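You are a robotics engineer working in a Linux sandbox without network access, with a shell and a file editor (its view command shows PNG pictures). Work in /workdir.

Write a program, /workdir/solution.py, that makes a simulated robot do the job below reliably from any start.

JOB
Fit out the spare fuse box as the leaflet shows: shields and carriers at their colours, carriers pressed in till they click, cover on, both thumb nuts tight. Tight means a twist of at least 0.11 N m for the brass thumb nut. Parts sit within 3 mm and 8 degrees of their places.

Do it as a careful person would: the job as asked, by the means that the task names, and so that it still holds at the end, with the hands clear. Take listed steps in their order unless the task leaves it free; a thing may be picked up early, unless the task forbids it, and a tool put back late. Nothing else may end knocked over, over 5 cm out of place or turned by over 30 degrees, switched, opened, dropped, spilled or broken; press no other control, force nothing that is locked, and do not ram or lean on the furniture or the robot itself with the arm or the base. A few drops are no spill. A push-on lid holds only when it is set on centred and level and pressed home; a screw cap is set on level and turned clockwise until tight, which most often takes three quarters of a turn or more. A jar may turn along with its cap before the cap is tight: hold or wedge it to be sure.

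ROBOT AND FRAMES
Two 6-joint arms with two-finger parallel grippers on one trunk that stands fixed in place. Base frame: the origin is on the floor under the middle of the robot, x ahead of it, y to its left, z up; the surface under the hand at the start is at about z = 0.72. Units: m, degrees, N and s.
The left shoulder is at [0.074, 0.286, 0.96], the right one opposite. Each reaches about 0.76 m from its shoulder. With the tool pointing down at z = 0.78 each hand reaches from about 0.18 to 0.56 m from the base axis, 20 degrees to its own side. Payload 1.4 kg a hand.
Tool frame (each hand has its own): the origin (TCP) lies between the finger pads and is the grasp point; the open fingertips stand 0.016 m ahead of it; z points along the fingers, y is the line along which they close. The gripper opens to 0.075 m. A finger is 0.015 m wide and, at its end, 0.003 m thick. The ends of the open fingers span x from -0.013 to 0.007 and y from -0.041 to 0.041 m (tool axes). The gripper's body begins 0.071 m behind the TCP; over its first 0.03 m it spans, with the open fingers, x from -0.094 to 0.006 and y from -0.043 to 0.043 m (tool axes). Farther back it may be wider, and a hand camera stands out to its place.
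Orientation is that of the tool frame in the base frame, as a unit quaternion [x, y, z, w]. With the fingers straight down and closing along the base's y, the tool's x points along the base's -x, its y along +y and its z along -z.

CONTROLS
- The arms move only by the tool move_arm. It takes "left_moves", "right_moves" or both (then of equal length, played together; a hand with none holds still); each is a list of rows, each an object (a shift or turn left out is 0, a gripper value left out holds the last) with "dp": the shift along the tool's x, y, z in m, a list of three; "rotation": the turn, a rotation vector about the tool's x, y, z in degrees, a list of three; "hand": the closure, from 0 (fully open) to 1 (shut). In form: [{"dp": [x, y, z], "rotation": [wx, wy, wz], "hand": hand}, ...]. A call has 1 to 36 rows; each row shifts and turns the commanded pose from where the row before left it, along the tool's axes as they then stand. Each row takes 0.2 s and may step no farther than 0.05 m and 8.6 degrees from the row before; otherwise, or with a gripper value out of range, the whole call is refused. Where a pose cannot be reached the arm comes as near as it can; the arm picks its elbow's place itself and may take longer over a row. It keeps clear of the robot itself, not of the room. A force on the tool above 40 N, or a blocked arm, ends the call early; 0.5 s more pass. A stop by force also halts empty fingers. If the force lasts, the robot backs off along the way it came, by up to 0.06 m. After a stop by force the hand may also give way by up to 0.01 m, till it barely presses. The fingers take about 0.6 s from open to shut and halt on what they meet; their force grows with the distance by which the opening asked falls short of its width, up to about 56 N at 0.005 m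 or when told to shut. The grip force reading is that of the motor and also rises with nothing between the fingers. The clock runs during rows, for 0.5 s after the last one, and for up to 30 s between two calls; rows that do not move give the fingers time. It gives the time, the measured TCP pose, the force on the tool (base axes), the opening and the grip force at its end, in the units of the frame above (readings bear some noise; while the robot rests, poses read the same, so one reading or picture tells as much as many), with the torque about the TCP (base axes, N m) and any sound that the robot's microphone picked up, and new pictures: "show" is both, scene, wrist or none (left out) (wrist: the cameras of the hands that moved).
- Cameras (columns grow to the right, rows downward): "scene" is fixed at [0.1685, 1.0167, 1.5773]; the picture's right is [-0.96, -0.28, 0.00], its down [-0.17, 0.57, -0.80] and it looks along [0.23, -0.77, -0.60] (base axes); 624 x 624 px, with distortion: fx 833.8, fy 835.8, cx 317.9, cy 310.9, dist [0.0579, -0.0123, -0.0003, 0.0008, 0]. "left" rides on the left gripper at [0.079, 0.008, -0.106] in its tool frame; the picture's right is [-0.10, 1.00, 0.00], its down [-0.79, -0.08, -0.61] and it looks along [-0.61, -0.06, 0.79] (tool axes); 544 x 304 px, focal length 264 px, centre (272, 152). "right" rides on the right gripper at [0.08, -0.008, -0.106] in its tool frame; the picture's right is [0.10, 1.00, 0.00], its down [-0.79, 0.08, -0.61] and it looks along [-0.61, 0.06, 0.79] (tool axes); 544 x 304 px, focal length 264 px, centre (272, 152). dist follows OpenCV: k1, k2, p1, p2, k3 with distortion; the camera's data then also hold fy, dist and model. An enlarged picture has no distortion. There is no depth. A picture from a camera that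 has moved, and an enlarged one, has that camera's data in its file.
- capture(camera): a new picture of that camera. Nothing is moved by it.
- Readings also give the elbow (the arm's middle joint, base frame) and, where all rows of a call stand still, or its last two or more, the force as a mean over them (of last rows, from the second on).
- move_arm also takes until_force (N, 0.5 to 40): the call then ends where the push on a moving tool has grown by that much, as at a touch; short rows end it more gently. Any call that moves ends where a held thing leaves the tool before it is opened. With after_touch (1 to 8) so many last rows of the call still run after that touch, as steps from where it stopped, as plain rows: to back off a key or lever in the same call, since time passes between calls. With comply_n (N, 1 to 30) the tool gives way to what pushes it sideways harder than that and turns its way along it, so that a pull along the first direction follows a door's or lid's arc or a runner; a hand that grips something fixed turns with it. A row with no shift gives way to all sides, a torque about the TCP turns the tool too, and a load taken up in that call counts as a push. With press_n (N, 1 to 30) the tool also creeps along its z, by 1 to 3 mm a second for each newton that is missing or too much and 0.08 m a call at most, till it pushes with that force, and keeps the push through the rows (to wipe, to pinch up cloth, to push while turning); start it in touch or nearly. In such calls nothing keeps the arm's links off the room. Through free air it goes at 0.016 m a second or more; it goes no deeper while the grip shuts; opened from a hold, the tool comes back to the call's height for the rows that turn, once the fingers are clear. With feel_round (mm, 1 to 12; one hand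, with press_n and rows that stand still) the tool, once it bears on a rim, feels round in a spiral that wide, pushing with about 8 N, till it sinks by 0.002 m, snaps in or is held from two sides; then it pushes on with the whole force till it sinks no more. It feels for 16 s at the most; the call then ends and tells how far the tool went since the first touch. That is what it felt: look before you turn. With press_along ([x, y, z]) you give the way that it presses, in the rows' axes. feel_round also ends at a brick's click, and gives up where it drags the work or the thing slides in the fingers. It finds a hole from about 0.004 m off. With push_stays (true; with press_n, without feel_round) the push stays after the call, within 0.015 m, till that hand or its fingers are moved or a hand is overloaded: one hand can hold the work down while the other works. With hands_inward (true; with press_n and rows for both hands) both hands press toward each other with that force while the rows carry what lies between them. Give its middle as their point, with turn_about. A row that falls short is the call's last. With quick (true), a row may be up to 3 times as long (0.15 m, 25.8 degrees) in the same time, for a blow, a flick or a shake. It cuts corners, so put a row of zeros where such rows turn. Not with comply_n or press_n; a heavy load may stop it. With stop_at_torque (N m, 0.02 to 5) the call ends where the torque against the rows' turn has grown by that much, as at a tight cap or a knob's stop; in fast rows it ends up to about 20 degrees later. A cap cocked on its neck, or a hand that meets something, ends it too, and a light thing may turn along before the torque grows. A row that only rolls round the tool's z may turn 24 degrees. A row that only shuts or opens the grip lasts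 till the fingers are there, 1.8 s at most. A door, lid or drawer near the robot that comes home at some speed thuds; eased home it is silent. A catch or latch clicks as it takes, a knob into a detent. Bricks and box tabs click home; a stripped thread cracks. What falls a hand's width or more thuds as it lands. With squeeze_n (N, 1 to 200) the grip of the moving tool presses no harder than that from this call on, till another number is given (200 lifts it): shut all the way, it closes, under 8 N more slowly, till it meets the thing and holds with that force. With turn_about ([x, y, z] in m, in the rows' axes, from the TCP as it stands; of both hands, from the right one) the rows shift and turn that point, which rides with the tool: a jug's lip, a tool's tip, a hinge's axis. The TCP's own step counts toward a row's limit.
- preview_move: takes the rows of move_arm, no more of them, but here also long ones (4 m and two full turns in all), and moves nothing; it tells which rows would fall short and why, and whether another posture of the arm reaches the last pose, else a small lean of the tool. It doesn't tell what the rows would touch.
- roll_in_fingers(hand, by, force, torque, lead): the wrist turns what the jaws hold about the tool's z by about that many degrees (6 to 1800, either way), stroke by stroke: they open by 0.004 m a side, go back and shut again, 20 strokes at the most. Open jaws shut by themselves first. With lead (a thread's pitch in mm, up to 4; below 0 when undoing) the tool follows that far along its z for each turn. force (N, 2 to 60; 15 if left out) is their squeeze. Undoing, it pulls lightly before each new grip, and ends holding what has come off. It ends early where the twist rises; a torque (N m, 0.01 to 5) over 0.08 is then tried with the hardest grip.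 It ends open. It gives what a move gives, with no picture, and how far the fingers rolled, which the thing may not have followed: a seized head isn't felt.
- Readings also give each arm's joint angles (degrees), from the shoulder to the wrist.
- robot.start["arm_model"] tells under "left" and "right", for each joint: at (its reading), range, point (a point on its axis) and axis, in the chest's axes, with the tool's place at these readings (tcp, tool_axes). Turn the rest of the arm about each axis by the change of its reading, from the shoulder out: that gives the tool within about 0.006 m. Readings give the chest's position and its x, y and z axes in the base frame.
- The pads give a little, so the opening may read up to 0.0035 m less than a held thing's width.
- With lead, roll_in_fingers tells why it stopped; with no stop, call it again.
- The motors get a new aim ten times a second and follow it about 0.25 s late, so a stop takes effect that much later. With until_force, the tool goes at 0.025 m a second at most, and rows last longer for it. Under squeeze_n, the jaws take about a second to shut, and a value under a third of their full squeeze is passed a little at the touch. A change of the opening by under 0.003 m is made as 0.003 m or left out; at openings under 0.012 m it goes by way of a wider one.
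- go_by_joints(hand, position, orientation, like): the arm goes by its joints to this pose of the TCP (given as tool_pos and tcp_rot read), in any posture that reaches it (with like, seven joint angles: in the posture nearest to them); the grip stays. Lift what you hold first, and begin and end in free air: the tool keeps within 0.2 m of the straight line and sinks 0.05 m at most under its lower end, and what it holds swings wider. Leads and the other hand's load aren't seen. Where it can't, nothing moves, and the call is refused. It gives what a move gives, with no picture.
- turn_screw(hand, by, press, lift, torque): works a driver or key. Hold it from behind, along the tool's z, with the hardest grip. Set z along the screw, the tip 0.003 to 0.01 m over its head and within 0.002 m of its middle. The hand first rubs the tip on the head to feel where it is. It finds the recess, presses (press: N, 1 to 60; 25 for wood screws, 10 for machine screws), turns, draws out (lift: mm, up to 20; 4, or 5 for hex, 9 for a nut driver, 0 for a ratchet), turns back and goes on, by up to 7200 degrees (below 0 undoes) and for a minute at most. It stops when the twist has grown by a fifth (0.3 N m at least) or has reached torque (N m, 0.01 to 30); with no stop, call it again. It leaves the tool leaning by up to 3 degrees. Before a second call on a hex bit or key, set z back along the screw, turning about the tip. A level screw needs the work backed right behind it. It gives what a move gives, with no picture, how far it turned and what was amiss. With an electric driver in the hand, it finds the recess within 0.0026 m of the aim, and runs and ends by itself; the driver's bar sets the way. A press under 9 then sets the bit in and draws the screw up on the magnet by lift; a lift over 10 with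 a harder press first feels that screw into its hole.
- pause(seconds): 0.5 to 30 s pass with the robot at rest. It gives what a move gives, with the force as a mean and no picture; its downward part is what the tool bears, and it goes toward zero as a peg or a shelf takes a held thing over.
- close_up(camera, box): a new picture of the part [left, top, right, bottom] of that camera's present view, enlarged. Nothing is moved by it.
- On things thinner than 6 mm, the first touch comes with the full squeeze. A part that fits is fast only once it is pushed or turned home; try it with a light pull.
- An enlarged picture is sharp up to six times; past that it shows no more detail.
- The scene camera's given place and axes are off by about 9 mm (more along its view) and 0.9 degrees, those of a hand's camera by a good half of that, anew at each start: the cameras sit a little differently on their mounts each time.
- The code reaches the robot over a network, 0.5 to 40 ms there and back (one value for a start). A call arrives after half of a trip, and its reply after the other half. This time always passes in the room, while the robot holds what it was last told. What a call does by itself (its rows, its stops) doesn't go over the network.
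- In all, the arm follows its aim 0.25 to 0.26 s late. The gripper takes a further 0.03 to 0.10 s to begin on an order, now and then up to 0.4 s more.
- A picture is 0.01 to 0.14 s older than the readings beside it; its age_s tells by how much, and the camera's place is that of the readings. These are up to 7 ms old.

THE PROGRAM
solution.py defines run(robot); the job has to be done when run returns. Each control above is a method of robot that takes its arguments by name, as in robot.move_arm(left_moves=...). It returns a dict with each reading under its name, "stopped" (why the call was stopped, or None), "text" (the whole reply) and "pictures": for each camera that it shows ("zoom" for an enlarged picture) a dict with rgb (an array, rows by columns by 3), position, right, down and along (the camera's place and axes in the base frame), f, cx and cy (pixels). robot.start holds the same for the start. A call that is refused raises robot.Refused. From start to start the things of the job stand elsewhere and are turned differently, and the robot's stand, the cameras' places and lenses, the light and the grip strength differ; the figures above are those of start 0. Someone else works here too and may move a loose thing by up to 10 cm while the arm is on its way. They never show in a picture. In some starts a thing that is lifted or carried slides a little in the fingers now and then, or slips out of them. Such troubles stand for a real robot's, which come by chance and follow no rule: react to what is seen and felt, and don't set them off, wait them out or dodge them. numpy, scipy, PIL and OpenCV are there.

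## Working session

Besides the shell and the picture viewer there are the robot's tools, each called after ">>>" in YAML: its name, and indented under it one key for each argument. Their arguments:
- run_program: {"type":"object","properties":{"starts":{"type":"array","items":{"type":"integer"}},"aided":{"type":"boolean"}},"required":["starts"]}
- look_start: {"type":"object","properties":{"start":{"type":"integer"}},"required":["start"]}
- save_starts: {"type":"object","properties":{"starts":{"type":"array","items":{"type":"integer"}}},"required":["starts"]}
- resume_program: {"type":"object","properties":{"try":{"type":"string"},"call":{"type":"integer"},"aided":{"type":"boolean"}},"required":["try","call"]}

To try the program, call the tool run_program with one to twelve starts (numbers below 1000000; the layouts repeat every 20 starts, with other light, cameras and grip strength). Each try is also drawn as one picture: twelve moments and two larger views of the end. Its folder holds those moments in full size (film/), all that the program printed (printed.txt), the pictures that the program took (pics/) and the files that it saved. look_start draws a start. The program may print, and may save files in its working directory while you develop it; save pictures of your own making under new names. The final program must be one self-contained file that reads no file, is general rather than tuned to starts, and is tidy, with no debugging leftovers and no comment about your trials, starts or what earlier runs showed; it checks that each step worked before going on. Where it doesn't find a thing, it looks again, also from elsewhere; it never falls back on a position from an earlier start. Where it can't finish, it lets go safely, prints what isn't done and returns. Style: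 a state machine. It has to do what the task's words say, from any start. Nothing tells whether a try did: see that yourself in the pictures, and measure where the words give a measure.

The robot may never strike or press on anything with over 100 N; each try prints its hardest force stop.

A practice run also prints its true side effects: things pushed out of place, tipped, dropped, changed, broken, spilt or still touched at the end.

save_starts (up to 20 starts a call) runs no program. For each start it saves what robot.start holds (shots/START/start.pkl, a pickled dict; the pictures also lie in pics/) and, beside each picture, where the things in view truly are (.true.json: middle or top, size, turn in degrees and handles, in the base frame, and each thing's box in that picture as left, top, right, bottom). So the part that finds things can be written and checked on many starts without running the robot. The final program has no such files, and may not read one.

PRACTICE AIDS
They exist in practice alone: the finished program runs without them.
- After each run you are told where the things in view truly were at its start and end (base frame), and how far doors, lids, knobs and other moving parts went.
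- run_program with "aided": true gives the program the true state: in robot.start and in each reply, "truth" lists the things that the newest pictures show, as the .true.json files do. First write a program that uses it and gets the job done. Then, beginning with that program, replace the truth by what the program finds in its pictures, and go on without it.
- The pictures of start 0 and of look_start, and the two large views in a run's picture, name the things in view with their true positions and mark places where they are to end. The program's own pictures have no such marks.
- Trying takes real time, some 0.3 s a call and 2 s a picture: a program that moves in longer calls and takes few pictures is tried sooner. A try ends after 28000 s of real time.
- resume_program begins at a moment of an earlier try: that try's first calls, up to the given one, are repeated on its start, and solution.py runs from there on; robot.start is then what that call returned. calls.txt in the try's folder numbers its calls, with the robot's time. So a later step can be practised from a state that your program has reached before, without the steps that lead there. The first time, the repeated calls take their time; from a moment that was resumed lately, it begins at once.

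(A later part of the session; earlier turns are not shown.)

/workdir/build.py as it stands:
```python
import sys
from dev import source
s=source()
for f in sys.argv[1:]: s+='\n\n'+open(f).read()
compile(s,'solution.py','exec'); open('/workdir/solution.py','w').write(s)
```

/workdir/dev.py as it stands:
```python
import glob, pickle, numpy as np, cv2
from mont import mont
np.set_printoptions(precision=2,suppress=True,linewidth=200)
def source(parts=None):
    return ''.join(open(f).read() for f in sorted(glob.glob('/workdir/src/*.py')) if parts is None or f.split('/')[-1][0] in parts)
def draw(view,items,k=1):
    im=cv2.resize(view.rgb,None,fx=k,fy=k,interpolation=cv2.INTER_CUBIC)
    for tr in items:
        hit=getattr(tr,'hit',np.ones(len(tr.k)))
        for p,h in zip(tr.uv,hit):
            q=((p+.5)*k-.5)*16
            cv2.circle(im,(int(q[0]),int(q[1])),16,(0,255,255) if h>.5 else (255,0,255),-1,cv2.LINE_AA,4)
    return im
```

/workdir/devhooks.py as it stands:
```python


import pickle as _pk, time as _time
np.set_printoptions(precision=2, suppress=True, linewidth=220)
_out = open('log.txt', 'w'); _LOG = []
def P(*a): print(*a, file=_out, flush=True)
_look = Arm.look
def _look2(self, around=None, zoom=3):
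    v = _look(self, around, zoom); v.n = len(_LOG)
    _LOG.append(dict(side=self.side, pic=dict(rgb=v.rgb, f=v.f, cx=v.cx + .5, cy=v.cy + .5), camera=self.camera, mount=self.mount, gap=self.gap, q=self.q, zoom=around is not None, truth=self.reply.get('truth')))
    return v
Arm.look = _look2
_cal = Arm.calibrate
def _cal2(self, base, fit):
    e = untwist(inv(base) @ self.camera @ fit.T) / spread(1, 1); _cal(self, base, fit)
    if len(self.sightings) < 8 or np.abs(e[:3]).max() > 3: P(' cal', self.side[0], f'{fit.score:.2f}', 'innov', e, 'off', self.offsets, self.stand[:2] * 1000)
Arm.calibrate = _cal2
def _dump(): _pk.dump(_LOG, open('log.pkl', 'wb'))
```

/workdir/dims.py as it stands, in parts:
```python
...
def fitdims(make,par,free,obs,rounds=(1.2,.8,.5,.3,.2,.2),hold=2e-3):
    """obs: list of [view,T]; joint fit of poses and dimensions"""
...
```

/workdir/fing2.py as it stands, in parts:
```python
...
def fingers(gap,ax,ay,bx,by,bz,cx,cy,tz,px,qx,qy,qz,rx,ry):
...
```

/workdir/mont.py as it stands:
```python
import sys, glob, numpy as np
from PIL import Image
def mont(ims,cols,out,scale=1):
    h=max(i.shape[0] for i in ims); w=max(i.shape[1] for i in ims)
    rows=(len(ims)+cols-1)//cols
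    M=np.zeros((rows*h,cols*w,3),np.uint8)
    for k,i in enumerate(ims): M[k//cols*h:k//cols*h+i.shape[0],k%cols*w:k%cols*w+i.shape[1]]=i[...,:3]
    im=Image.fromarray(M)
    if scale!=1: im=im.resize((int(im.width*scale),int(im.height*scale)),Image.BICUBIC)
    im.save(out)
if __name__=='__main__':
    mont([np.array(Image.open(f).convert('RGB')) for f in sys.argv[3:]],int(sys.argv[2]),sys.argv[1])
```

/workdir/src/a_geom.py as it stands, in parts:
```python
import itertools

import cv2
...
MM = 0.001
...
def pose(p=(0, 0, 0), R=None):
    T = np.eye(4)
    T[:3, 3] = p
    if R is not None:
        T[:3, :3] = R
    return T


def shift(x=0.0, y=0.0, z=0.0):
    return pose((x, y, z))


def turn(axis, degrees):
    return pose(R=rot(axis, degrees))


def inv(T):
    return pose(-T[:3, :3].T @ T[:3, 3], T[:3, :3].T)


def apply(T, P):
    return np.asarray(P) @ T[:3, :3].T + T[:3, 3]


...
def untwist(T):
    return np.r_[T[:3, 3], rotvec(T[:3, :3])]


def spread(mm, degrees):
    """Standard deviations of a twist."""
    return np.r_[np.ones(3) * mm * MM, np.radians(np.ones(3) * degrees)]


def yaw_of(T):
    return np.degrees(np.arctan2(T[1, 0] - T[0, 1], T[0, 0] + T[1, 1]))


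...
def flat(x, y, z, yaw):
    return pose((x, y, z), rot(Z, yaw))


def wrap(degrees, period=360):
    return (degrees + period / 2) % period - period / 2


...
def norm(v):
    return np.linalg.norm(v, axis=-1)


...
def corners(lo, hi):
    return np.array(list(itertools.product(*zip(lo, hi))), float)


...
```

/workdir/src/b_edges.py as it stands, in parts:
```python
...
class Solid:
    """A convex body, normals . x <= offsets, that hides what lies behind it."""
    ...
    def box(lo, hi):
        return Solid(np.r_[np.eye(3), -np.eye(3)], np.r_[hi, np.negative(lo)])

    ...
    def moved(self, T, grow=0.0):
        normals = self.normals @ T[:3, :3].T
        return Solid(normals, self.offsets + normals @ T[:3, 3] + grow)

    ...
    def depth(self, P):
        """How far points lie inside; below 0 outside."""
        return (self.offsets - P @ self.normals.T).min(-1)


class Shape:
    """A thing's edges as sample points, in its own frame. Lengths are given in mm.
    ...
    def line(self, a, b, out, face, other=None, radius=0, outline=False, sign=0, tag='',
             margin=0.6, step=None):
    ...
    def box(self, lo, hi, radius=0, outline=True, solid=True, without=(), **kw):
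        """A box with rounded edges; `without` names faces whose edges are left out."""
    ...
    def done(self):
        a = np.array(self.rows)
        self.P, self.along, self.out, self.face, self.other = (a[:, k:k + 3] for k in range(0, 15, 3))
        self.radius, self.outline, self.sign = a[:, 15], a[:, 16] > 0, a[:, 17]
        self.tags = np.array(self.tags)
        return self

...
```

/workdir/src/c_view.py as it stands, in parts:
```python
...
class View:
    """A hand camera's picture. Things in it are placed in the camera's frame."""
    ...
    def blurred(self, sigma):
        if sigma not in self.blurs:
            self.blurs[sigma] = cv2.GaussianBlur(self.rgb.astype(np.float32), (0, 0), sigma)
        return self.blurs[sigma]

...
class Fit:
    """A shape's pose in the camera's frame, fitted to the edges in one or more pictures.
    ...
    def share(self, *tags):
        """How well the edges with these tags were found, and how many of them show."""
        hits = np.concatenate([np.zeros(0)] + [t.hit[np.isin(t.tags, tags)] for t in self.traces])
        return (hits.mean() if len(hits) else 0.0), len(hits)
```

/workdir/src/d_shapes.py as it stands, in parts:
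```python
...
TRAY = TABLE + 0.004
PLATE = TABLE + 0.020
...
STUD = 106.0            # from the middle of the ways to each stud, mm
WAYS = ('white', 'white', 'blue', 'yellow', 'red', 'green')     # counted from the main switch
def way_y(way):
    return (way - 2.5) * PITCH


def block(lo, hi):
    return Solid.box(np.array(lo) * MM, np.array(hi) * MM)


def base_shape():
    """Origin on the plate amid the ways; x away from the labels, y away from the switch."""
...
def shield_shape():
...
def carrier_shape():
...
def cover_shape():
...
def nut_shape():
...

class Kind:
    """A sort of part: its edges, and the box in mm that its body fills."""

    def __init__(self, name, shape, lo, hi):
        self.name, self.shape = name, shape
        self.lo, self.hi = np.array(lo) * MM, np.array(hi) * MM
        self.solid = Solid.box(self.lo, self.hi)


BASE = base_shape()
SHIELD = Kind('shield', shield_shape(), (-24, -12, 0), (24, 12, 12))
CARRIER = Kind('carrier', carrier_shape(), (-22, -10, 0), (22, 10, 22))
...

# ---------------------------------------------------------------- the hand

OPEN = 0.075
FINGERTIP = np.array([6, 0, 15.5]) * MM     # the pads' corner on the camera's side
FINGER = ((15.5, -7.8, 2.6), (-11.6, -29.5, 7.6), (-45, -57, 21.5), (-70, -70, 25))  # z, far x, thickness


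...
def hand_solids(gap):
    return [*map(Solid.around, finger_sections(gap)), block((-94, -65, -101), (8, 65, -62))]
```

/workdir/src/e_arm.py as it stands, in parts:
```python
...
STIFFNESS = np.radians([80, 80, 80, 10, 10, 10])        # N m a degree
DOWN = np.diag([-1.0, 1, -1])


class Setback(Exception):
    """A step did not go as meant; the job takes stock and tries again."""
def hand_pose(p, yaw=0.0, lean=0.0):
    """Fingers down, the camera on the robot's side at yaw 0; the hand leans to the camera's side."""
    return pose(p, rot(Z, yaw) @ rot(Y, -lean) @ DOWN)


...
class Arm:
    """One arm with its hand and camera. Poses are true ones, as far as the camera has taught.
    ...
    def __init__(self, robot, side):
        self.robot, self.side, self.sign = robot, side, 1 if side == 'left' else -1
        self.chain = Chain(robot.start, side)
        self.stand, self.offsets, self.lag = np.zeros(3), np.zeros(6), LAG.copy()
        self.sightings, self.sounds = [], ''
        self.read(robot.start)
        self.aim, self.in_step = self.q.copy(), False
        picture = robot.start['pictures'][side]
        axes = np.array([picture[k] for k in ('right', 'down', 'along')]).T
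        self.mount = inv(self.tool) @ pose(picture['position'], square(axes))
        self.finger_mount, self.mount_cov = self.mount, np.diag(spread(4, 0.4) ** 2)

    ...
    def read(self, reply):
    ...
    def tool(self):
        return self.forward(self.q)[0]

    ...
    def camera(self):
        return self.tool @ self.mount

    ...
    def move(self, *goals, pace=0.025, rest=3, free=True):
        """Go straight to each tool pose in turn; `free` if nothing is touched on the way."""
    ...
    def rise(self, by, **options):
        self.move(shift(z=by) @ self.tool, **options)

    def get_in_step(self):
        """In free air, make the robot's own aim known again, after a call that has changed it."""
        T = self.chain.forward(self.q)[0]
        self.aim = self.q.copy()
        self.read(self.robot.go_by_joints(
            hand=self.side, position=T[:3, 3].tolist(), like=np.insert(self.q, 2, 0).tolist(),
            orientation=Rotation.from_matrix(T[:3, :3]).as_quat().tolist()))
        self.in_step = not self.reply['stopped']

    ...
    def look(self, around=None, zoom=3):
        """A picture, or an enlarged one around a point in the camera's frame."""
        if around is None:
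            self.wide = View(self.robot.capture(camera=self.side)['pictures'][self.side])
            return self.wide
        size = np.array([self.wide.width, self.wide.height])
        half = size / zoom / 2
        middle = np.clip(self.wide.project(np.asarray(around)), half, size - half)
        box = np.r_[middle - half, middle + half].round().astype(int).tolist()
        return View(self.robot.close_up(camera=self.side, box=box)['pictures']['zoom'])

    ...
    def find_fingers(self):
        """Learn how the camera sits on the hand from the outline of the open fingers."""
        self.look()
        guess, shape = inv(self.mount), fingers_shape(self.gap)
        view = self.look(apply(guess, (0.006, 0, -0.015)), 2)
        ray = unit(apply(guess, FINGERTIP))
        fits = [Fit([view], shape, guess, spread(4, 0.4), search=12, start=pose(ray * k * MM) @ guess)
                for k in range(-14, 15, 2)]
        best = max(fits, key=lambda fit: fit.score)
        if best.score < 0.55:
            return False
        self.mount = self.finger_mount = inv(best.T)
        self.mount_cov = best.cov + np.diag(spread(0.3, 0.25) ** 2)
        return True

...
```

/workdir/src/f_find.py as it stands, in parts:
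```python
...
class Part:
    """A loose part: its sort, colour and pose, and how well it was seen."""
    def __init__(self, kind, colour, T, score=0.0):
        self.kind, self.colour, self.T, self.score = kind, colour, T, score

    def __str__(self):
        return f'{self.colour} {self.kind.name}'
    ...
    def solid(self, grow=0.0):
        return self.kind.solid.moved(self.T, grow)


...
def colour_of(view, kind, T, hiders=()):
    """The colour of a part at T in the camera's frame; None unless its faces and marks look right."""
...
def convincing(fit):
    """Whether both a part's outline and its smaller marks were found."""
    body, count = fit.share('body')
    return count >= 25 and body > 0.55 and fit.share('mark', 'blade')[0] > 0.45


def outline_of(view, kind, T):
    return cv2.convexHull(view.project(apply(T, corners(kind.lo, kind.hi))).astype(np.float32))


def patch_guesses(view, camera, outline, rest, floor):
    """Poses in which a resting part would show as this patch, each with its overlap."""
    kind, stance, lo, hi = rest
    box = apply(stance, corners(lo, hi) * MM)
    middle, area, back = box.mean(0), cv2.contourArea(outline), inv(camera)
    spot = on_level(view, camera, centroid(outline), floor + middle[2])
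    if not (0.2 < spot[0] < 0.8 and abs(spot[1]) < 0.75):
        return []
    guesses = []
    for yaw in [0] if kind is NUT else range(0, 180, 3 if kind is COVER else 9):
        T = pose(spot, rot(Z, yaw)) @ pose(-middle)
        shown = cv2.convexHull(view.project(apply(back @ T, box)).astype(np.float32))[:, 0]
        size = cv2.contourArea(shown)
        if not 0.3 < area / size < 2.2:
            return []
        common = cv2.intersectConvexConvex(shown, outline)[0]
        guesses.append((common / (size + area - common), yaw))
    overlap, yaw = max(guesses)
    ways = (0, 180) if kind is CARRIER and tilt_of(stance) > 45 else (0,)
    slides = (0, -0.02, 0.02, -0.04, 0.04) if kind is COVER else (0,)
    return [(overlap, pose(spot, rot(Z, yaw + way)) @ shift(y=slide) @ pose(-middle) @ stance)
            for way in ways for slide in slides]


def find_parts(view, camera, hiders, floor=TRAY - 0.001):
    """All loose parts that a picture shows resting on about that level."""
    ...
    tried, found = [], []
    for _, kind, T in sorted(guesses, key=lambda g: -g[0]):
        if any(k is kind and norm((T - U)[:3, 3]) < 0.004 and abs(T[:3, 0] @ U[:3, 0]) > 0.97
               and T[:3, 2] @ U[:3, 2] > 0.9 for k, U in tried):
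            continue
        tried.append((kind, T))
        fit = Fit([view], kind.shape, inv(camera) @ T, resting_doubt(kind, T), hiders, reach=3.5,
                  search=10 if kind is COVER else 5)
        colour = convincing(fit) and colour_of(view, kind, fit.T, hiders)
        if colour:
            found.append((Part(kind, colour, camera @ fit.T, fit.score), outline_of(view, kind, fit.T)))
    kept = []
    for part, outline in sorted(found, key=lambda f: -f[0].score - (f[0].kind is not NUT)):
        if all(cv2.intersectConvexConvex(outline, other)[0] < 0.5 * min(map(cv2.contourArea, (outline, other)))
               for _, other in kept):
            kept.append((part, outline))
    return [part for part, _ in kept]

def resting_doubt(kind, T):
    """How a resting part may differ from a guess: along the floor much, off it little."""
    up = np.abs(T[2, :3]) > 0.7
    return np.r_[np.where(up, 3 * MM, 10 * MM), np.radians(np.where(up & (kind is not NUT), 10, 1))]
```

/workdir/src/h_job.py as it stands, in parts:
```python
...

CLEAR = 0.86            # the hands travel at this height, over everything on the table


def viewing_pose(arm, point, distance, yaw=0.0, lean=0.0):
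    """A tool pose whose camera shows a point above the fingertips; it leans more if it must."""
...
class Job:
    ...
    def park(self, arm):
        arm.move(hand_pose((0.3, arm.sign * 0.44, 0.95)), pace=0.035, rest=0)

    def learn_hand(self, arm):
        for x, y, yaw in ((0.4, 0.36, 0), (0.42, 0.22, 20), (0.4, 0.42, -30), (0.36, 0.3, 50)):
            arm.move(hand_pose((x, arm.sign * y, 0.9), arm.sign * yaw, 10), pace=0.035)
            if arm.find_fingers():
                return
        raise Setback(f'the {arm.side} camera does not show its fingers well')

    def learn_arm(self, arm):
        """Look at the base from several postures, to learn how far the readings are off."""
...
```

```bash
cd /workdir && python3 - <<'E'
s=open('src/f_find.py').read()
s=s.replace('''    return count >= 25 and body > 0.55 and fit.share('mark', 'blade')[0] > 0.45
''','''    return count >= 25 and body > 0.55 and fit.score > 0.64 and fit.share('mark', 'blade')[0] > 0.45
''')
s=s.replace('''def patch_guesses''','''def stands_out(view, kind, T):
    """Whether a pale part at T is paler than what lies around it."""
    outline = outline_of(view, kind, T).round().astype(np.int32)
    masks = [cv2.fillConvexPoly(np.zeros((view.height, view.width), np.uint8), outline, 1)]
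    masks += [cv2.dilate(masks[0], np.ones((size, size))) for size in (7, 11)]
    light = view.blurred(0.7).min(-1)
    return np.percentile(light[masks[2] > masks[1]], 75) < 0.78 * np.percentile(light[masks[0] > 0], 80)


def patch_guesses''')
a=s.index('        colour = convincing(fit)'); b=s.index('def resting_doubt')
s=s[:a]+'''        if convincing(fit):
            colour = colour_of(view, kind, fit.T, hiders)
            if colour in ('white', 'cream') and not stands_out(view, kind, fit.T):
                colour = None
            if colour or kind is CARRIER:
                found.append((Part(kind, colour, camera @ fit.T, fit.score), outline_of(view, kind, fit.T)))
    kept = []
    for part, outline in sorted(found, key=lambda f: -f[0].score - 0.05 * bool(f[0].colour)):
        if all(cv2.intersectConvexConvex(outline, other)[0] < 0.5 * min(map(cv2.contourArea, (outline, other)))
               for _, other in kept):
            kept.append((part, outline))
    return [part for part, _ in kept if part.colour]


'''+s[b:]
s=s.replace("0.2 < spot[0] < 0.8 and abs(spot[1]) < 0.75","0.2 < spot[0] < 0.73 and abs(spot[1]) < 0.72")
open('src/f_find.py','w').write(s)
E
python3 t_find.py 'runs/012*'
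```

```text
  FALSE 0 white carrier True [0.67 0.63 0.73] 0.68 ('white', 'shield') [206.1  259.48  -0.27]
start10 0.6s gsh:3/.83 rsh:0/.00 ysh:3/.84 bsh:1/.85 wsh:3/.73 wsh:1/.86 fco:1/.81 gca:1/.84 rca:2/.77 yca:1/.82 bca:2/.77 wca:1/.83 wca:2/.76 bnu:4/.81 bnu:4/.83
start12 0.6s gsh:3/.84 rsh:1/.82 ysh:4/.85 bsh:1/.84 wsh:2/.85 wsh:1/.83 fco:1/.82 gca:0/.00 rca:2/.79 yca:1/.86 bca:4/.80 wca:1/.82 wca:3/.78 bnu:4/.83 bnu:4/.83
  FALSE 0 red carrier True [0.45 0.19 0.74] 0.67 ('blue', 'shield') [  21.44 -152.59    7.15]
start13 0.6s gsh:4/.72 rsh:1/.83 ysh:3/.83 bsh:2/.83 wsh:4/.75 wsh:1/.81 fco:1/.79 gca:1/.84 rca:2/.77 yca:1/.83 bca:4/.75 wca:1/.84 wca:2/.72 bnu:4/.80 bnu:4/.82
start26 0.7s gsh:4/.83 rsh:1/.82 ysh:4/.78 bsh:1/.84 wsh:2/.84 wsh:1/.80 fco:1/.82 gca:1/.83 rca:3/.76 yca:1/.85 bca:1/.75 wca:1/.86 wca:4/.75 bnu:3/.82 bnu:3/.84
  FALSE 7 blue carrier True [ 0.45 -0.34  0.73] 0.74 ('blue', 'carrier') [-13.84  -8.89  -1.65]
start4 0.7s gsh:2/.83 rsh:0/.00 ysh:3/.84 bsh:0/.00 wsh:3/.76 wsh:0/.00 fco:1/.83 gca:0/.00 rca:3/.80 yca:1/.85 bca:1/.82 wca:0/.00 wca:3/.79 bnu:4/.84 bnu:4/.80
start7 0.7s gsh:4/.84 rsh:1/.83 ysh:4/.82 bsh:1/.84 wsh:3/.74 wsh:1/.80 fco:3/.79 gca:2/.84 rca:3/.74 yca:3/.81 bca:4/.71 wca:2/.81 wca:4/.69 bnu:3/.81 bnu:3/.82
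false 3 err [-3.31 -0.33 -2.33] [3.02 3.16 1.66] [11.99  8.7   7.09]
```

```bash
cd /workdir && cat dims.py | head -50; ls shots | head -3; python3 - <<'E'
import pickle,glob,json,numpy as np
s=pickle.load(open('/workdir/shots/0/start.pkl','rb'))
for side in ('left','right'): print(side,s['arm_model'][side]['range'])
print(s['arm_model']['left']['point'],s['arm_model']['left']['tcp'])
print(glob.glob('/workdir/shots/0/pics/*'))
for k in range(20):
    t=json.load(open(glob.glob(f'/workdir/shots/{k}/pics/*scene.true.json')[0]))
    t=t if isinstance(t,list) else t.get('things',t)
    b=[x for x in t if 'base' in x['name']][0]
    c=[x for x in t if 'cover' in x['name']]
    print(k,b['centre'][:2],b['yaw'],c and c[0]['centre'][:2],[x['centre'][:2] for x in t if 'nut' in x['name']],[x['name'] for x in t if 'fuse' not in x['name'] and 'nut' not in x['name']])
E
```

```text
from dev import *
exec(source('abc'))
def cam(p): return pose(p['position'],Rotation.from_matrix(np.c_[p['right'],p['down'],p['along']]).as_matrix())
def fitdims(make,par,free,obs,rounds=(1.2,.8,.5,.3,.2,.2),hold=2e-3):
    """obs: list of [view,T]; joint fit of poses and dimensions"""
    par=dict(par); n=len(free)
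    for width in rounds:
        sh=make(**par); H=np.zeros((n+6*len(obs),)*2); g=np.zeros(len(H)); rs=[]
        dP=[]
        for f in free:
            for e in (1e-4,-1e-4):
                s2=make(**{**par,f:par[f]+e})
                if len(s2.P)==len(sh.P): break
            dP.append(((s2.P-sh.P)/e,(s2.radius-sh.radius)/e))
        for i,o in enumerate(obs):
            t=Trace(o[0],sh,o[1]); px=max(width*MM*np.median(t.scale),1.5); t.find_edges(np.ceil(px+1)); off,tr=t.match(np.zeros(6),max(px*.5,.7))
            J=np.zeros((len(t.k),len(H))); J[:,n+6*i:n+6*i+6]=t.J
            for j,(d,dr) in enumerate(dP): J[:,j]=dots(t.J[:,:3],d[t.k])+dr[t.k]*t.scale
            H+=(J.T*tr)@J; g+=J.T@(tr*off); rs.append((round(float(np.sqrt((tr*off**2).sum()/tr.sum())),2),round(float(tr.mean()),2)))
        H+=np.diag(np.r_[np.ones(n)*1.,np.tile(spread(10,4)**-2,len(obs))]); s=np.linalg.solve(H,g)
        for j,f in enumerate(free): par[f]+=s[j]
        for i,o in enumerate(obs): o[1]=o[1]@twist(s[n+6*i:n+6*i+6])
    sd=np.sqrt(np.diag(np.linalg.inv(H)))[:n]*.5
    print(rs); print(', '.join(f'{f}={par[f]:.2f}±{e:.2f}' for f,e in zip(free,sd)))
    return par
LOG={l['tag']:l for l in pickle.load(open('runs/007_start14/log.pkl','rb'))}
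def base(pitch,lw,l0,l1,pw,pf,v0,v1,ph,fo,fi,fh,fe,fei,dw,b0,b1,be,sv,sr,sh,hh):
    s=Shape(2.5)
    for k in range(6):
        v=(k-2.5)*pitch; s.patch(l0,l1,v-lw/2,v+lw/2,0,sign=-1,step=1.5)
    s.box((-pf,v0,-ph),(pw,v1,0),outline=False,without=((2,-1),))
    s.patch(-fo,fo,-fe,fe,fh); s.patch(-fi,fi,-fei,fei,fh)
    for k in range(5):
        v=(k-2)*pitch
        for sg in (-1,1): s.line((-fi,v+sg*dw/2,fh),(fi,v+sg*dw/2,fh),sg*Y,Z)
        s.solids.append(Solid.box(np.array([-fi,v-dw/2+.2,0])*MM,np.array([fi,v+dw/2-.2,fh-.2])*MM))
    s.patch(b0,b1,-be,be,0); s.patch(-b1,-b0,-be,be,0)
    for sg in (-1,1):
        s.rod(0,sg*sv,1,sh-9,sr)
        s.ring(0,sg*sv,sh,hh,12)
    return s.done()
if __name__=='__main__':
    C=pickle.load(open('cams.pkl','rb'))
    par=dict(pitch=32,lw=22,l0=-51.3,l1=-39.4,pw=54.6,pf=54.6,v0=-174.5,v1=123.5,ph=6,fo=26.8,fi=24.8,fh=4,fe=94.8,fei=92.8,dw=6.4,b0=11.2,b1=15,be=86,sv=106,sr=3,sh=50,hh=2.2)
    obs=[[View(LOG[k]['pic']),inv(pose(C[k][1]*.993,C[k][0]))@shift(0,.0257,0)] for k in C]
    T=inv(cam(LOG['b2']['pic']))@cam(LOG['b0']['pic'])@obs[0][1]; v=View(LOG['b2']['pic']); F=Fit([v],base(**par),T,spread(20,5),reach=3,search=20); obs.append([v,F.T])
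    par=fitdims(base,par,[k for k in par if k!='pitch'],obs)
    mont([draw(o[0],Fit([o[0]],base(**par),o[1],spread(1,1),reach=.3).traces)[:608] for o in obs[1:3]],1,'v/a.png')
    for o,k in zip(obs,['b0','b1','b3','b2']): W=cam(LOG[k]['pic'])@o[1]; print(k,W[:3,3]*1000,np.degrees(rotvec(W[:3,:3])))
0
1
10
left [[-148.0, 173.0], [-88.0, 118.0], [0.0, 0.0], [2.0, 175.0], [-88.0, 88.0], [2.0, 178.0], [-118.0, 118.0]]
right [[-148.0, 173.0], [-88.0, 118.0], [0.0, 0.0], [2.0, 175.0], [-88.0, 88.0], [2.0, 178.0], [-118.0, 118.0]]
[[0.06, 0.3, -0.0409], [0.0745, 0.2862, 0.0], [0.0745, 0.2862, 0.0], [0.1257, 0.2376, 0.2544], [0.3077, 0.0649, 0.2802], [0.3367, 0.0374, 0.2065], [0.3079, 0.0641, 0.1709]] [0.2635, 0.0629, 0.0401]
['/workdir/shots/0/pics/000_scene.png', '/workdir/shots/0/pics/000_left.json', '/workdir/shots/0/pics/000_left.png', '/workdir/shots/0/pics/000_scene.json', '/workdir/shots/0/pics/000_scene.true.json', '/workdir/shots/0/pics/000_right.true.json', '/workdir/shots/0/pics/000_right.png', '/workdir/shots/0/pics/000_left.true.json', '/workdir/shots/0/pics/000_right.json']
0 [0.458, -0.039] -93.0 [0.565, 0.28] [[0.539, -0.269], [0.568, -0.375]] []
1 [0.477, 0.122] -90.0 [0.576, 0.43] [[0.571, -0.169], [0.568, -0.225]] []
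2 [0.456, 0.014] -85.0 [0.56, 0.324] [[0.55, -0.248], [0.568, -0.302]] []
3 [0.448, 0.018] -79.0 [0.553, 0.325] [[0.574, -0.216], [0.568, -0.325]] []
4 [0.448, -0.03] -90.0 [0.5, 0.271] [[0.527, -0.3], [0.514, -0.369]] []
5 [0.447, 0.013] -74.0 [0.582, 0.333] [[0.568, -0.245], [0.568, -0.325]] []
6 [0.467, 0.015] -84.0 [0.572, 0.327] [[0.561, -0.208], [0.574, -0.323]] []
7 [0.499, 0.064] -101.0 [0.618, 0.391] [[0.618, -0.195], [0.618, -0.275]] []
8 [0.489, 0.129] -93.0 [0.576, 0.43] [[0.555, -0.141], [0.563, -0.221]] []
9 [0.446, 0.061] -78.0 [0.575, 0.385] [[0.568, -0.195], [0.568, -0.275]] []
10 [0.49, -0.031] -87.0 [0.569, 0.289] [[0.573, -0.266], [0.568, -0.375]] []
11 [0.505, 0.074] -98.0 [0.626, 0.382] [[0.578, -0.164], [0.622, -0.272]] []
12 [0.479, 0.119] -88.0 [0.559, 0.426] [[0.569, -0.134], [0.571, -0.214]] []
13 [0.482, 0.12] -88.0 [0.588, 0.423] [[0.545, -0.122], [0.568, -0.225]] []
14 [0.422, 0.177] -96.0 [0.521, 0.495] [[0.514, -0.095], [0.518, -0.171]] []
15 [0.449, 0.123] -86.0 [0.581, 0.45] [[0.568, -0.145], [0.568, -0.225]] []
16 [0.469, 0.002] -91.0 [0.575, 0.319] [[0.568, -0.245], [0.568, -0.325]] []
17 [0.47, 0.007] -95.0 [0.587, 0.33] [[0.562, -0.221], [0.568, -0.325]] []
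18 [0.458, 0.058] -94.0 [0.564, 0.386] [[0.56, -0.218], [0.568, -0.275]] []
19 [0.473, 0.006] -87.0 [0.566, 0.324] [[0.559, -0.239], [0.568, -0.325]] []
```

```bash
cd /workdir && cat > t_rack.py <<'E'
from dims import *
exec(source('def'))
def rack(w,l,h,s0,s1):
    s=Shape(3)
    s.box((-w,-l,-h),(w,l,0),outline=False,without=((2,-1),))
    for sg in(-1,1):
        s.line((sg*s0,-l+8,0),(sg*s0,l-8,0),sg*X,Z,sign=-1); s.line((sg*s1,-l+8,0),(sg*s1,l-8,0),-sg*X,Z,sign=-1)
    return s.done()
par=dict(w=24,l=95,h=19,s0=12,s1=16); obs=[]; ims=[]
for d in ('runs/012_start26','runs/012_start12','runs/012_start7','runs/012_start4'):
    L=[l for l in pickle.load(open(d+'/log.pkl','rb')) if l.get('tag')]
    l=L[4]; v=View(l['pic']); H=[s.moved(inv(l['mount']),.5*MM) for s in hand_solids(l['gap'])]
    ps=[p for p in find_parts(v,l['camera'],H) if p.kind is CARRIER and not p.lying]
    for p in ps:
        if p.colour=='white':
            best=max((Fit([v],rack(**par),inv(l['camera'])@p.T@shift(y=k*.07),spread(3,1.5),H,reach=4) for k in(-1,0,1)),key=lambda f:f.score)
            print(d,best.score,(inv(p.T)@l['camera']@best.T)[:3,3]*1000); obs.append([v,best.T])
par=fitdims(rack,par,['w','l','s0','s1'],obs,rounds=(6,4,3,2,1,1,.5))
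mont([draw(o[0],Fit([o[0]],rack(**par),o[1],spread(1,1),reach=.5).traces,2)[:360,250:950] for o in obs[:4]],2,'v/a.png')
E
python3 t_rack.py
```

```text
runs/012_start26 0.4812327539887576 [ 0.56  0.3  -1.86]
runs/012_start26 0.6863565648222165 [ 2.8  69.93 -5.15]
runs/012_start12 0.4948027537416219 [ 1.36 -1.03 -6.35]
runs/012_start12 0.7043339190664462 [ 2.35 68.29 -7.69]
runs/012_start7 0.4521360872050431 [ 1.78  0.78 -4.84]
runs/012_start7 0.578377905535224 [ 3.56 65.46 -5.51]
runs/012_start4 0.606424644202534 [ 3.07 69.11 -6.38]
[(0.39, 0.65), (0.32, 0.69), (0.46, 0.59), (0.37, 0.72), (0.43, 0.64), (0.43, 0.54), (0.33, 0.74)]
w=22.10±0.10, l=95.09±0.39, s0=12.46±0.06, s1=16.32±0.08
```

View /workdir/v/a.png

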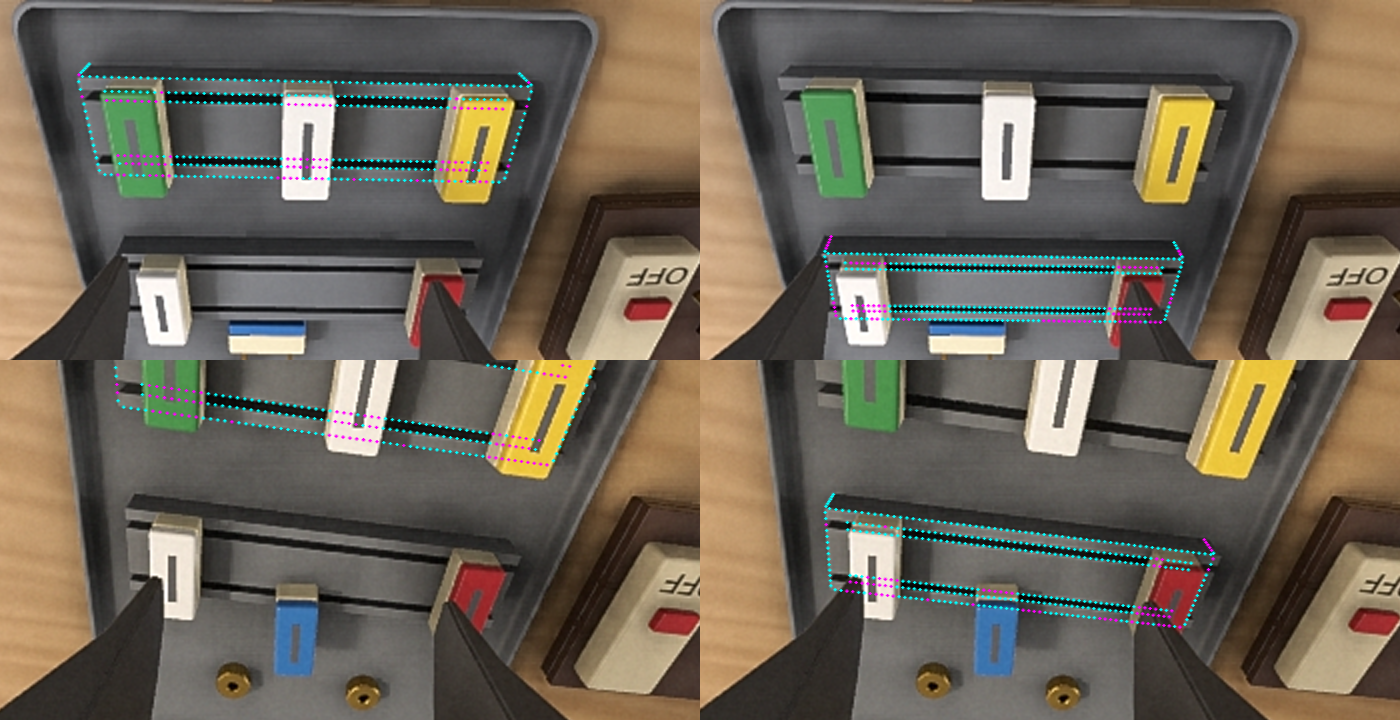

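```bash
cd /workdir && python3 - <<'E'
s=open('src/d_shapes.py').read()
s=s.replace('''class Kind:
    """A sort of part: its edges, and the box in mm that its body fills."""

    def __init__(self, name, shape, lo, hi):
        self.name, self.shape = name, shape
        self.lo, self.hi = np.array(lo) * MM, np.array(hi) * MM
        self.solid = Solid.box(self.lo, self.hi)
''','''def rack_shape():
    s = Shape(3)
    s.box((-21.5, -92, -19), (21.5, 92, 0), outline=False, without=((2, -1),), tag='body')
    for x, out in ((-16, X), (-12, -X), (12, X), (16, -X)):
        s.line((x, -90, 0), (x, 90, 0), out, Z, sign=-1, tag='mark')
    return s.done()


class Kind:
    """A sort of part: its edges, the box that its body fills and the one that is gripped, in mm."""

    def __init__(self, name, shape, body, handle):
        self.name, self.shape = name, shape
        self.lo, self.hi = np.array(body) * MM
        self.solid, self.handle = Solid.box(self.lo, self.hi), corners(*handle) * MM
''')
a=s.index("BASE = base_shape()"); b=s.index("# ---------------------------------------------------------------- the hand")
s=s[:a]+'''BASE, RACK = base_shape(), rack_shape()
SHIELD = Kind('shield', shield_shape(), ((-24, -12, 0), (24, 12, 12)), ((-24, -12, 5), (24, 12, 12)))
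CARRIER = Kind('carrier', carrier_shape(), ((-22, -10, 0), (22, 10, 22)), ((-22, -10, 8), (22, 10, 22)))
COVER = Kind('cover', cover_shape(), ((-32, -117, 0), (32, 117, 41)), ((-7, -24, 43), (7, 24, 53)))
NUT = Kind('nut', nut_shape(), ((-10, -10, 0), (10, 10, 12)), ((-10, -10, 3.5), (10, 10, 12)))
BASE_SOLIDS = (block((-55, -174, -20), (55, 125, 0)), block((-28, -96, 0), (28, 96, 4)),
               block((-42, -170, 0), (42, -122, 34)), block((-3, STUD - 3, 0), (3, STUD + 3, 50)),
               block((-3, -STUD - 3, 0), (3, -STUD + 3, 50)))
LEAFLET = block((175, -190, -20), (400, 150, 300))      # room kept free behind the base


'''+s[b:]
s=s.rstrip('\n')+'''


@functools.cache
def hand_points(gap_mm):
    """Points all over the fingers, the gripper's body and the camera."""
    z, far, thick = np.array(FINGER[::-1]).T
    points = [(x, side * (gap_mm / 2 + y), h)
              for h in 15.5 - np.arange(22) ** 1.46
              for x in np.linspace(np.interp(h, z, far), 6.5, int((25 - h) / 5) + 2)
              for y in (0, np.interp(h, z, thick)) for side in (-1, 1)]
    points += itertools.product(np.linspace(-94, 8, 9), np.linspace(-50, 50, 9), (-68, -105, -150))
    points += itertools.product((54, 79, 104), (-32, -16, 0, 16, 32), (-81, -106, -131))
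    return np.array(points) * MM


'''
open('src/d_shapes.py','w').write(s)
s=open('src/a_geom.py').read().replace("import itertools\n","import functools\nimport itertools\n"); open('src/a_geom.py','w').write(s)
E
cat > src/g_plan.py <<'E'


# ---------------------------------------------------------------- choosing a grip

SPARE = 0.012           # the fingers come down this much wider than a part
LET_GO = 0.005          # and open by this much to leave it


def clearance(T, gap, solids):
    """The least distance from the hand at T to these bodies and to the trays' floor."""
    P = apply(T, hand_points(round(gap / MM)))
    return min([P[:, 2].min() - TRAY + 0.002] + [-solid.depth(P).max() for solid in solids])


class Grip:
    """A way to hold a part: the tool's pose in the part's frame, and the width between the pads."""

    def __init__(self, part, yaw, lean):
        self.yaw, self.lean = yaw, lean
        level = flat(0, 0, 0, np.degrees(np.arctan2(part.T[1, 0], part.T[0, 0])) + yaw)
        stance = np.eye(4) if part.kind is NUT else pose(R=(inv(level) @ part.T)[:3, :3].round())
        box = apply(stance, part.kind.handle)
        if part.lying:
            box = apply(stance, corners(part.kind.lo, part.kind.hi))
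        lo, hi = box.min(0), box.max(0)
        hand = hand_pose((0, 0, 0), 0, lean)
        tips = apply(hand, (FINGERTIP, HEEL))
        bottom = lo[2] + 0.004 * part.lying
        middle = (lo + hi) / 2 - 0.6 * tips[0] - 0.4 * tips[1]
        hand[:3, 3] = middle[0], middle[1], bottom - tips[:, 2].min()
        self.T = inv(stance) @ hand
        if part.kind is NUT:
            self.T = turn(Z, yaw) @ self.T
        self.width, self.depth = hi[1] - lo[1], hi[2] - bottom

    @property
    def cost(self):
        """Grips across the short way of a part, with a little lean, hold best."""
        return abs(self.lean - 10) / 25 + abs(self.width - 0.02) * 30


def grips_for(part):
    if part.lying:
        yaws = (90, 270)
    else:
        yaws = range(0, 360, 30 if part.kind is NUT else 90)
    grips = [Grip(part, yaw, lean) for yaw in yaws for lean in (-30, -20, -10, 0, 10, 20, 28, 35)]
    return [grip for grip in grips if grip.width + SPARE < OPEN]


def strain(arm, T, gap, solids):
    """How hard it is to work at a tool pose and above it; infinite where it can't be done."""
    room = arm.room(T, shift(z=0.06) @ T)
    if room < 3.5:
        return np.inf
    free = clearance(T, gap, solids) / MM
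    if free < 0.8:
        return np.inf
    return max(0, 14 - room) / 5 + max(0, 4 - free) / 2 + abs(yaw_of(T @ pose(R=DOWN))) / 200


class Plan:
    """The best way for an arm to take a part to one of these places, with its cost."""

    def __init__(self, arm, part, places, solids):
        self.arm, self.cost = arm, np.inf
        for grip in sorted(grips_for(part), key=lambda g: g.cost):
            cost = grip.cost + 3 * part.misses.count((arm.side, grip.yaw))
            if cost < self.cost:
                cost += strain(arm, part.T @ grip.T, grip.width + SPARE, solids)
            for place in places:
                if cost < self.cost:
                    total = cost + strain(arm, place @ grip.T, grip.width + LET_GO, solids)
                    if total < self.cost:
                        self.cost, self.grip, self.place = total, grip, place
E
python3 - <<'E'
s=open('/workdir/src/d_shapes.py').read()
s=s.replace("""FINGERTIP = np.array([6, 0, 15.5]) * MM     # the pads' corner on the camera's side
""","""FINGERTIP = np.array([6, 0, 15.5]) * MM     # the pads' corner on the camera's side
HEEL = np.array([-7.8, 0, 14]) * MM         # and on the other
""")
open('/workdir/src/d_shapes.py','w').write(s)
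s=open('/workdir/src/f_find.py').read()
s=s.replace("""        self.kind, self.colour, self.T, self.score = kind, colour, T, score
""","""        self.kind, self.colour, self.T, self.score = kind, colour, T, score
        self.misses = []
""")
open('/workdir/src/f_find.py','w').write(s)
E
cat > t_plan.py <<'E'
from dev import *
import json,time,sys
exec(source())
K={'shield':SHIELD,'carrier':CARRIER,'cover':COVER,'nut':NUT}
class R: pass
def load(k):
    r=R(); r.start=pickle.load(open(f'shots/{k}/start.pkl','rb')); arms=[Arm(r,s) for s in('left','right')]
    t=json.load(open(f'shots/{k}/pics/000_scene.true.json')); t=t if isinstance(t,list) else t['things']
    b=[x for x in t if 'base' in x['name']][0]; base=flat(*b['centre'][:2],.74,b['yaw']+90)@shift(0,.0245); parts=[]
    for x in t:
        kd=K.get(x['name'].split()[-1])
        if kd and x['tilt']<20: parts.append(Part(kd,x['name'].split()[0],flat(*x['centre'][:2],x['foot_top_z'][1]-(kd.hi[2] if kd is not COVER else .053),wrap(x['yaw']+90,180))))
    return arms,base,parts
if __name__=='__main__':
  for k in map(int,sys.argv[1:]):
    arms,base,parts=load(k); out=[]; t0=time.time()
    def go(p,places):
        solids=[s.moved(base) for s in (*BASE_SOLIDS,LEAFLET)]+[q.solid() for q in parts if q is not p and norm(q.T[:2,3]-places[0][:2,3])>.005]
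        pl=min((Plan(a,p,places,solids) for a in arms),key=lambda x:x.cost)
        out.append(f'{pl.arm.side[0]}{pl.grip.yaw%180}/{pl.grip.lean}:{pl.cost:.1f}' if pl.cost<99 else '--'); p.T=places[0]; p.done=1
    for kd,z in((SHIELD,0),(CARRIER,.012)):
        for w in (0,5,1,4,2,3):
            c=[p for p in parts if p.kind is kd and p.colour==WAYS[w] and not hasattr(p,'done')]
            if c: go(c[0],[base@shift(0,way_y(w)*MM,z)@turn(Z,a) for a in(0,180)])
            else: out.append('?')
        out.append('|')
    for p in parts:
        if p.kind is COVER: go(p,[base@shift(z=0)@turn(Z,a) for a in(0,180)])
    for p,s in zip([p for p in parts if p.kind is NUT],(1,-1)): go(p,[base@shift(0,s*STUD*MM,.042)@turn(Z,a) for a in range(0,360,30)])
    print(k,' '.join(out),f'{time.time()-t0:.0f}s')
E
python3 t_plan.py 0 1 4 7 8 10 11 14 16
```

```text
0 -- l90/10:2.9 l0/20:2.5 l0/10:1.7 l0/20:2.1 l0/10:1.9 | r0/10:0.9 r0/28:1.1 r0/10:0.1 r0/20:0.5 r0/10:0.1 r0/20:0.5 | l0/20:1.3 r150/28:0.9 r0/20:0.4 14s
1 l90/10:3.3 l90/20:3.7 l0/10:1.7 l0/10:1.7 l0/10:1.7 l0/10:1.7 | r0/28:1.2 -- r0/35:1.6 l0/35:2.8 -- l0/28:0.9 | l0/20:1.2 -- r0/28:0.7 17s
4 l90/20:5.3 l90/10:3.0 l0/20:2.1 l0/10:1.7 l0/20:2.1 l0/10:1.7 | r0/10:0.9 r0/28:1.1 r0/10:0.1 r0/20:0.5 ? r0/10:0.4 | l0/20:1.2 r0/28:0.9 r0/10:0.0 12s
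7 l90/20:4.1 l90/10:2.8 l0/20:2.2 l0/10:1.7 l0/10:1.7 l0/10:1.7 | r0/28:1.2 -- r0/28:1.4 -- r90/35:2.6 r90/35:4.1 | l0/28:1.6 -- r0/28:0.8 15s
8 l90/10:3.3 l90/10:2.9 l0/10:1.7 l0/10:1.7 l0/10:1.7 l0/10:1.7 | r0/35:1.4 -- r0/35:3.1 l0/35:3.4 -- l0/28:1.0 | l0/20:1.3 -- r0/28:0.9 20s
10 -- l90/10:2.8 -- l0/10:1.8 l0/20:2.5 l0/20:2.1 | r0/10:0.9 r0/35:1.3 r0/10:0.4 r0/28:0.9 ? r0/20:0.5 | l0/28:1.6 r90/35:1.2 r0/20:0.4 14s
11 l90/20:4.1 l90/10:2.9 l0/20:2.2 l0/10:1.7 l0/10:1.7 l0/10:1.7 | r0/28:1.2 -- r0/35:1.5 -- r90/35:3.3 -- | l0/28:1.6 -- r0/28:0.8 16s
14 l90/10:3.3 l90/10:2.8 l0/10:1.7 l0/10:1.7 l0/10:1.7 l0/10:1.7 | l0/28:1.2 l0/35:1.7 r90/35:2.6 l0/20:0.6 ? l0/10:0.2 | l0/20:1.3 l150/35:1.2 r30/20:0.7 18s
16 l90/20:4.9 l90/10:3.3 l0/20:2.1 l0/10:1.7 l0/10:2.0 l0/10:1.7 | r0/10:0.9 r0/35:1.8 r0/10:0.2 r0/28:1.1 r0/20:0.5 r0/28:0.9 | l0/20:1.3 r0/35:1.2 r0/20:0.4 15s
```

```bash
cd /workdir && python3 - <<'E'
s=open('src/g_plan.py').read()
s=s.replace("""    P = apply(T, hand_points(round(gap / MM)))
    return min([P[:, 2].min() - TRAY + 0.002] + [-solid.depth(P).max() for solid in solids])
""","""    P = apply(T, hand_points(round(gap / MM)))
    near = (solid for solid in solids if solid.depth(T[:3, 3]) > -0.2)
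    return min([P[:, 2].min() - TRAY + 0.002] + [-solid.depth(P).max() for solid in near])
""")
open('src/g_plan.py','w').write(s)
s=open('src/b_edges.py').read()
s=s.replace("""        return (self.offsets - P @ self.normals.T).min(-1)
""","""        return (self.offsets[:, None] - self.normals @ np.atleast_2d(P).T).min(0)
""")
open('src/b_edges.py','w').write(s)
s=open('src/e_arm.py').read()
s=s.replace("""        self.sightings, self.sounds = [], ''
""","""        self.sightings, self.wide = [], View(robot.start['pictures'][side])
        self.held, self.in_hand = None, None        # a part, and its pose in the tool's frame
""")
s=s.replace("""        if around is None:
            self.wide = View(self.robot.capture(camera=self.side)['pictures'][self.side])
            return self.wide
""","""        if around is None:
            return View(self.robot.capture(camera=self.side)['pictures'][self.side])
""")
s=s.replace("""        self.look()
        guess, shape = inv(self.mount)""","""        guess, shape = inv(self.mount)""")
s=s.replace("""    def get_in_step(self):""","""    def travel(self, goal):
        \"\"\"Go up, over and down to a tool pose.\"\"\"
        ends = [T.copy() for T in (self.tool, goal)]
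        for T in ends:
            T[2, 3] = max(T[2, 3], CLEAR)
        far = np.abs(untwist(inv(self.tool) @ goal) / spread(60, 15)).max() > 1
        self.move(*ends[:2 * far], goal, pace=0.03, rest=4)

    def get_in_step(self):""")
s=s.replace("""DOWN = np.diag([-1.0, 1, -1])
""","""DOWN = np.diag([-1.0, 1, -1])
CLEAR = 0.85            # the hands travel at this height, over everything on the table
""")
open('src/e_arm.py','w').write(s)
s=open('src/h_job.py').read()
s=s.replace("""CLEAR = 0.86            # the hands travel at this height, over everything on the table


""","")
s+='''
    # -- what is where

    def solids(self, *without):
        """Everything known to be in the hands' way."""
        return ([s.moved(self.base) for s in (*BASE_SOLIDS, LEAFLET)]
                + [p.solid() for p in self.parts if p not in without])

    def hiders(self, arm, *without):
        """What may hide an edge from this arm's camera, in the camera's frame."""
        back = inv(arm.camera)
        if arm.held is not None:
            arm.held.T = arm.tool @ arm.in_hand
        return arm.hiders() + [p.solid(0.0003).moved(back) for p in self.parts
                               if p not in without and norm(p.middle - arm.tool[:3, 3]) < 0.2]

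    def note(self, found):
        """Enter parts that were seen into the list of parts."""
        for new in found:
            if BASE_SOLIDS[0].moved(self.base).depth(new.middle * (1, 1, 0) + (0, 0, PLATE - 0.01)) > 0:
                continue
            same = [p for p in self.parts if norm(p.middle - new.middle) < 0.018]
            if not same or new.score > same[0].score:
                self.parts = [p for p in self.parts if p not in same] + [new]

    def survey(self, arm, spots):
        for x, y in spots:
            T = viewing_pose(arm, self.base[:3, 3] + (x, arm.sign * y - 0.025, TRAY - PLATE), 0.28)
            if T is not None:
                arm.travel(T)
                self.note(find_parts(arm.look(), arm.camera, arm.hiders()))

    def see_again(self, arm, part, search):
        """Measure a resting part anew from where the hand is; False if it isn't there."""
        guess = inv(arm.camera) @ part.T
        hiders = self.hiders(arm, part)
        view = arm.look() if part.kind is COVER else arm.look(apply(inv(arm.camera), part.middle), 2)
        fit = Fit([view], part.kind.shape, guess, resting_doubt(part.kind, part.T), hiders,
                  reach=3.5 if search > 4 else 2, search=search)
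        P('   see', part, f'{fit.score:.2f}', untwist(inv(guess) @ fit.T) / spread(1, 1))
        if not convincing(fit) or colour_of(view, part.kind, fit.T, hiders) not in (part.colour, None):
            return False
        part.T = arm.camera @ fit.T
        return True

    def see_held(self, arm, view):
        """Measure how the held part sits in the fingers."""
        part = arm.held
        across = np.abs(arm.in_hand[1, :3]) > 0.7
        doubt = np.r_[np.where(across, 0.7 * MM, 3 * MM), np.radians(np.where(across, 5, 1))]
        fit = Fit([view], part.kind.shape, inv(arm.mount) @ arm.in_hand, doubt, arm.hiders())
        P('   held', f'{fit.score:.2f}', untwist(inv(arm.in_hand) @ arm.mount @ fit.T) / spread(1, 1))
        if not convincing(fit):
            raise Setback(f'the {part} is not in the fingers')
        arm.in_hand = arm.mount @ fit.T
        return fit

    def see_base(self, arm, views):
        """Measure the base anew, from pictures taken where the hand is."""
        fit = Fit(views, BASE, inv(arm.camera) @ self.base, spread(6, 1.5), self.hiders(arm), reach=4)
        P('   base', f'{fit.score:.2f}', untwist(inv(self.base) @ arm.camera @ fit.T) / spread(1, 1))
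        moved = arm.camera @ fit.T @ inv(self.base)
        for part in self.parts:
            if part.fitted:
                part.T = moved @ part.T
        self.base = moved @ self.base
        return fit

    # -- handling

    def take(self, arm, part, grip):
        """Come down on a part by sight, shut the fingers on it and lift it."""
        arm.travel(shift(z=0.05) @ part.T @ grip.T)
        arm.grip(grip.width + SPARE)
        search = 14
        for height, slack in ((grip.depth + 0.006, 2), (0, 1.2)):
            if not self.see_again(arm, part, search):
                raise Setback(f'the {part} is not where it was')
            arm.move(shift(z=height) @ part.T @ grip.T, pace=0.012)
            search = 4
        self.see_again(arm, part, 3)
        P('   at grasp', untwist(inv(part.T @ grip.T) @ arm.tool) / spread(1, 1), arm.force)
        arm.grip(0, 25)
        P('   gap', arm.gap, grip.width, arm.reply[arm.side + '_grasp_force'])
        arm.held, arm.in_hand = part, inv(arm.tool) @ part.T
        arm.in_hand[1, 3] = inv(grip.T)[1, 3]
        arm.rise(0.04, pace=0.012)
        self.see_held(arm, arm.look(apply(inv(arm.mount), (0, 0, 0.01)), 2.2))
'''
open('src/h_job.py','w').write(s)
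s=open('src/f_find.py').read()
s=s.replace("self.misses = []","self.misses, self.fitted = [], False")
open('src/f_find.py','w').write(s)
E
cat > x2.py <<'E'
def setup(robot):
    job=Job(robot)
    for arm in job.arms: arm.get_in_step(); job.park(arm)
    for arm in job.arms[::-1]:
        job.learn_hand(arm); job.learn_arm(arm); job.survey(arm,((-.09,.31),(.07,.31)))
        if arm is job.right: job.park(arm)
    P([ (str(p),round(p.score,2)) for p in job.parts]); return job
def tr(arm,name):
    return [(t['centre'],t['yaw'],t['tilt']) for t in arm.reply.get('truth',[]) if t['name'].startswith(name)]
def run(robot):
    try:
        job=setup(robot); arm=job.left
        for k,w in enumerate((2,3,4,1,5)):
            part=[p for p in job.parts if p.kind is SHIELD and p.colour==WAYS[w] and not p.fitted][0]
            pl=Plan(arm,part,[job.base@shift(0,way_y(w)*MM)@turn(Z,a) for a in(0,180)],job.solids(part))
            P('==',part,pl.cost,pl.grip.yaw,pl.grip.lean)
            job.take(arm,part,pl.grip)
            local=inv(job.base)@pl.place
            arm.travel(shift(z=.03)@pl.place@inv(arm.in_hand))
            for h in (.007,.007,.007,None):
                z=arm.look(apply(inv(arm.mount),(0,0,.015)),2); job.see_held(arm,z); job.see_base(arm,[arm.look(),z])
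                P('  err',untwist(inv(job.base@local)@arm.tool@arm.in_hand)/spread(1,1))
                if h: arm.move(shift(z=h)@job.base@local@inv(arm.in_hand),pace=.012)
            t0=arm.reply['time']
            arm.read(robot.move_arm(left_moves=[{}]*10,press_n=5,feel_round=4,press_along=(arm.tool[:3,:3].T@-Z).tolist()))
            P(arm.reply['time']-t0,arm.reply['text'][:420]); P(arm.reply.keys() if k==0 else '')
            z=arm.look(apply(inv(arm.mount),(0,0,.015)),2); job.see_held(arm,z); job.see_base(arm,[arm.look(),z])
            P('  after',untwist(inv(job.base@local)@arm.tool@arm.in_hand)/spread(1,1),arm.force)
            arm.aim=arm.q.copy(); arm.grip(pl.grip.width+LET_GO); part.T=arm.tool@arm.in_hand; part.fitted=True; arm.held=None
            arm.rise(.04,free=False); arm.get_in_step(); job.see_base(arm,[arm.look()]); job.see_again(arm,part,3)
            P('  final',untwist(inv(job.base@local)@part.T)/spread(1,1),tr(arm,'six'))
    finally: _dump()
E
python3 build.py devhooks.py x2.py
```

```text
(no output)
```

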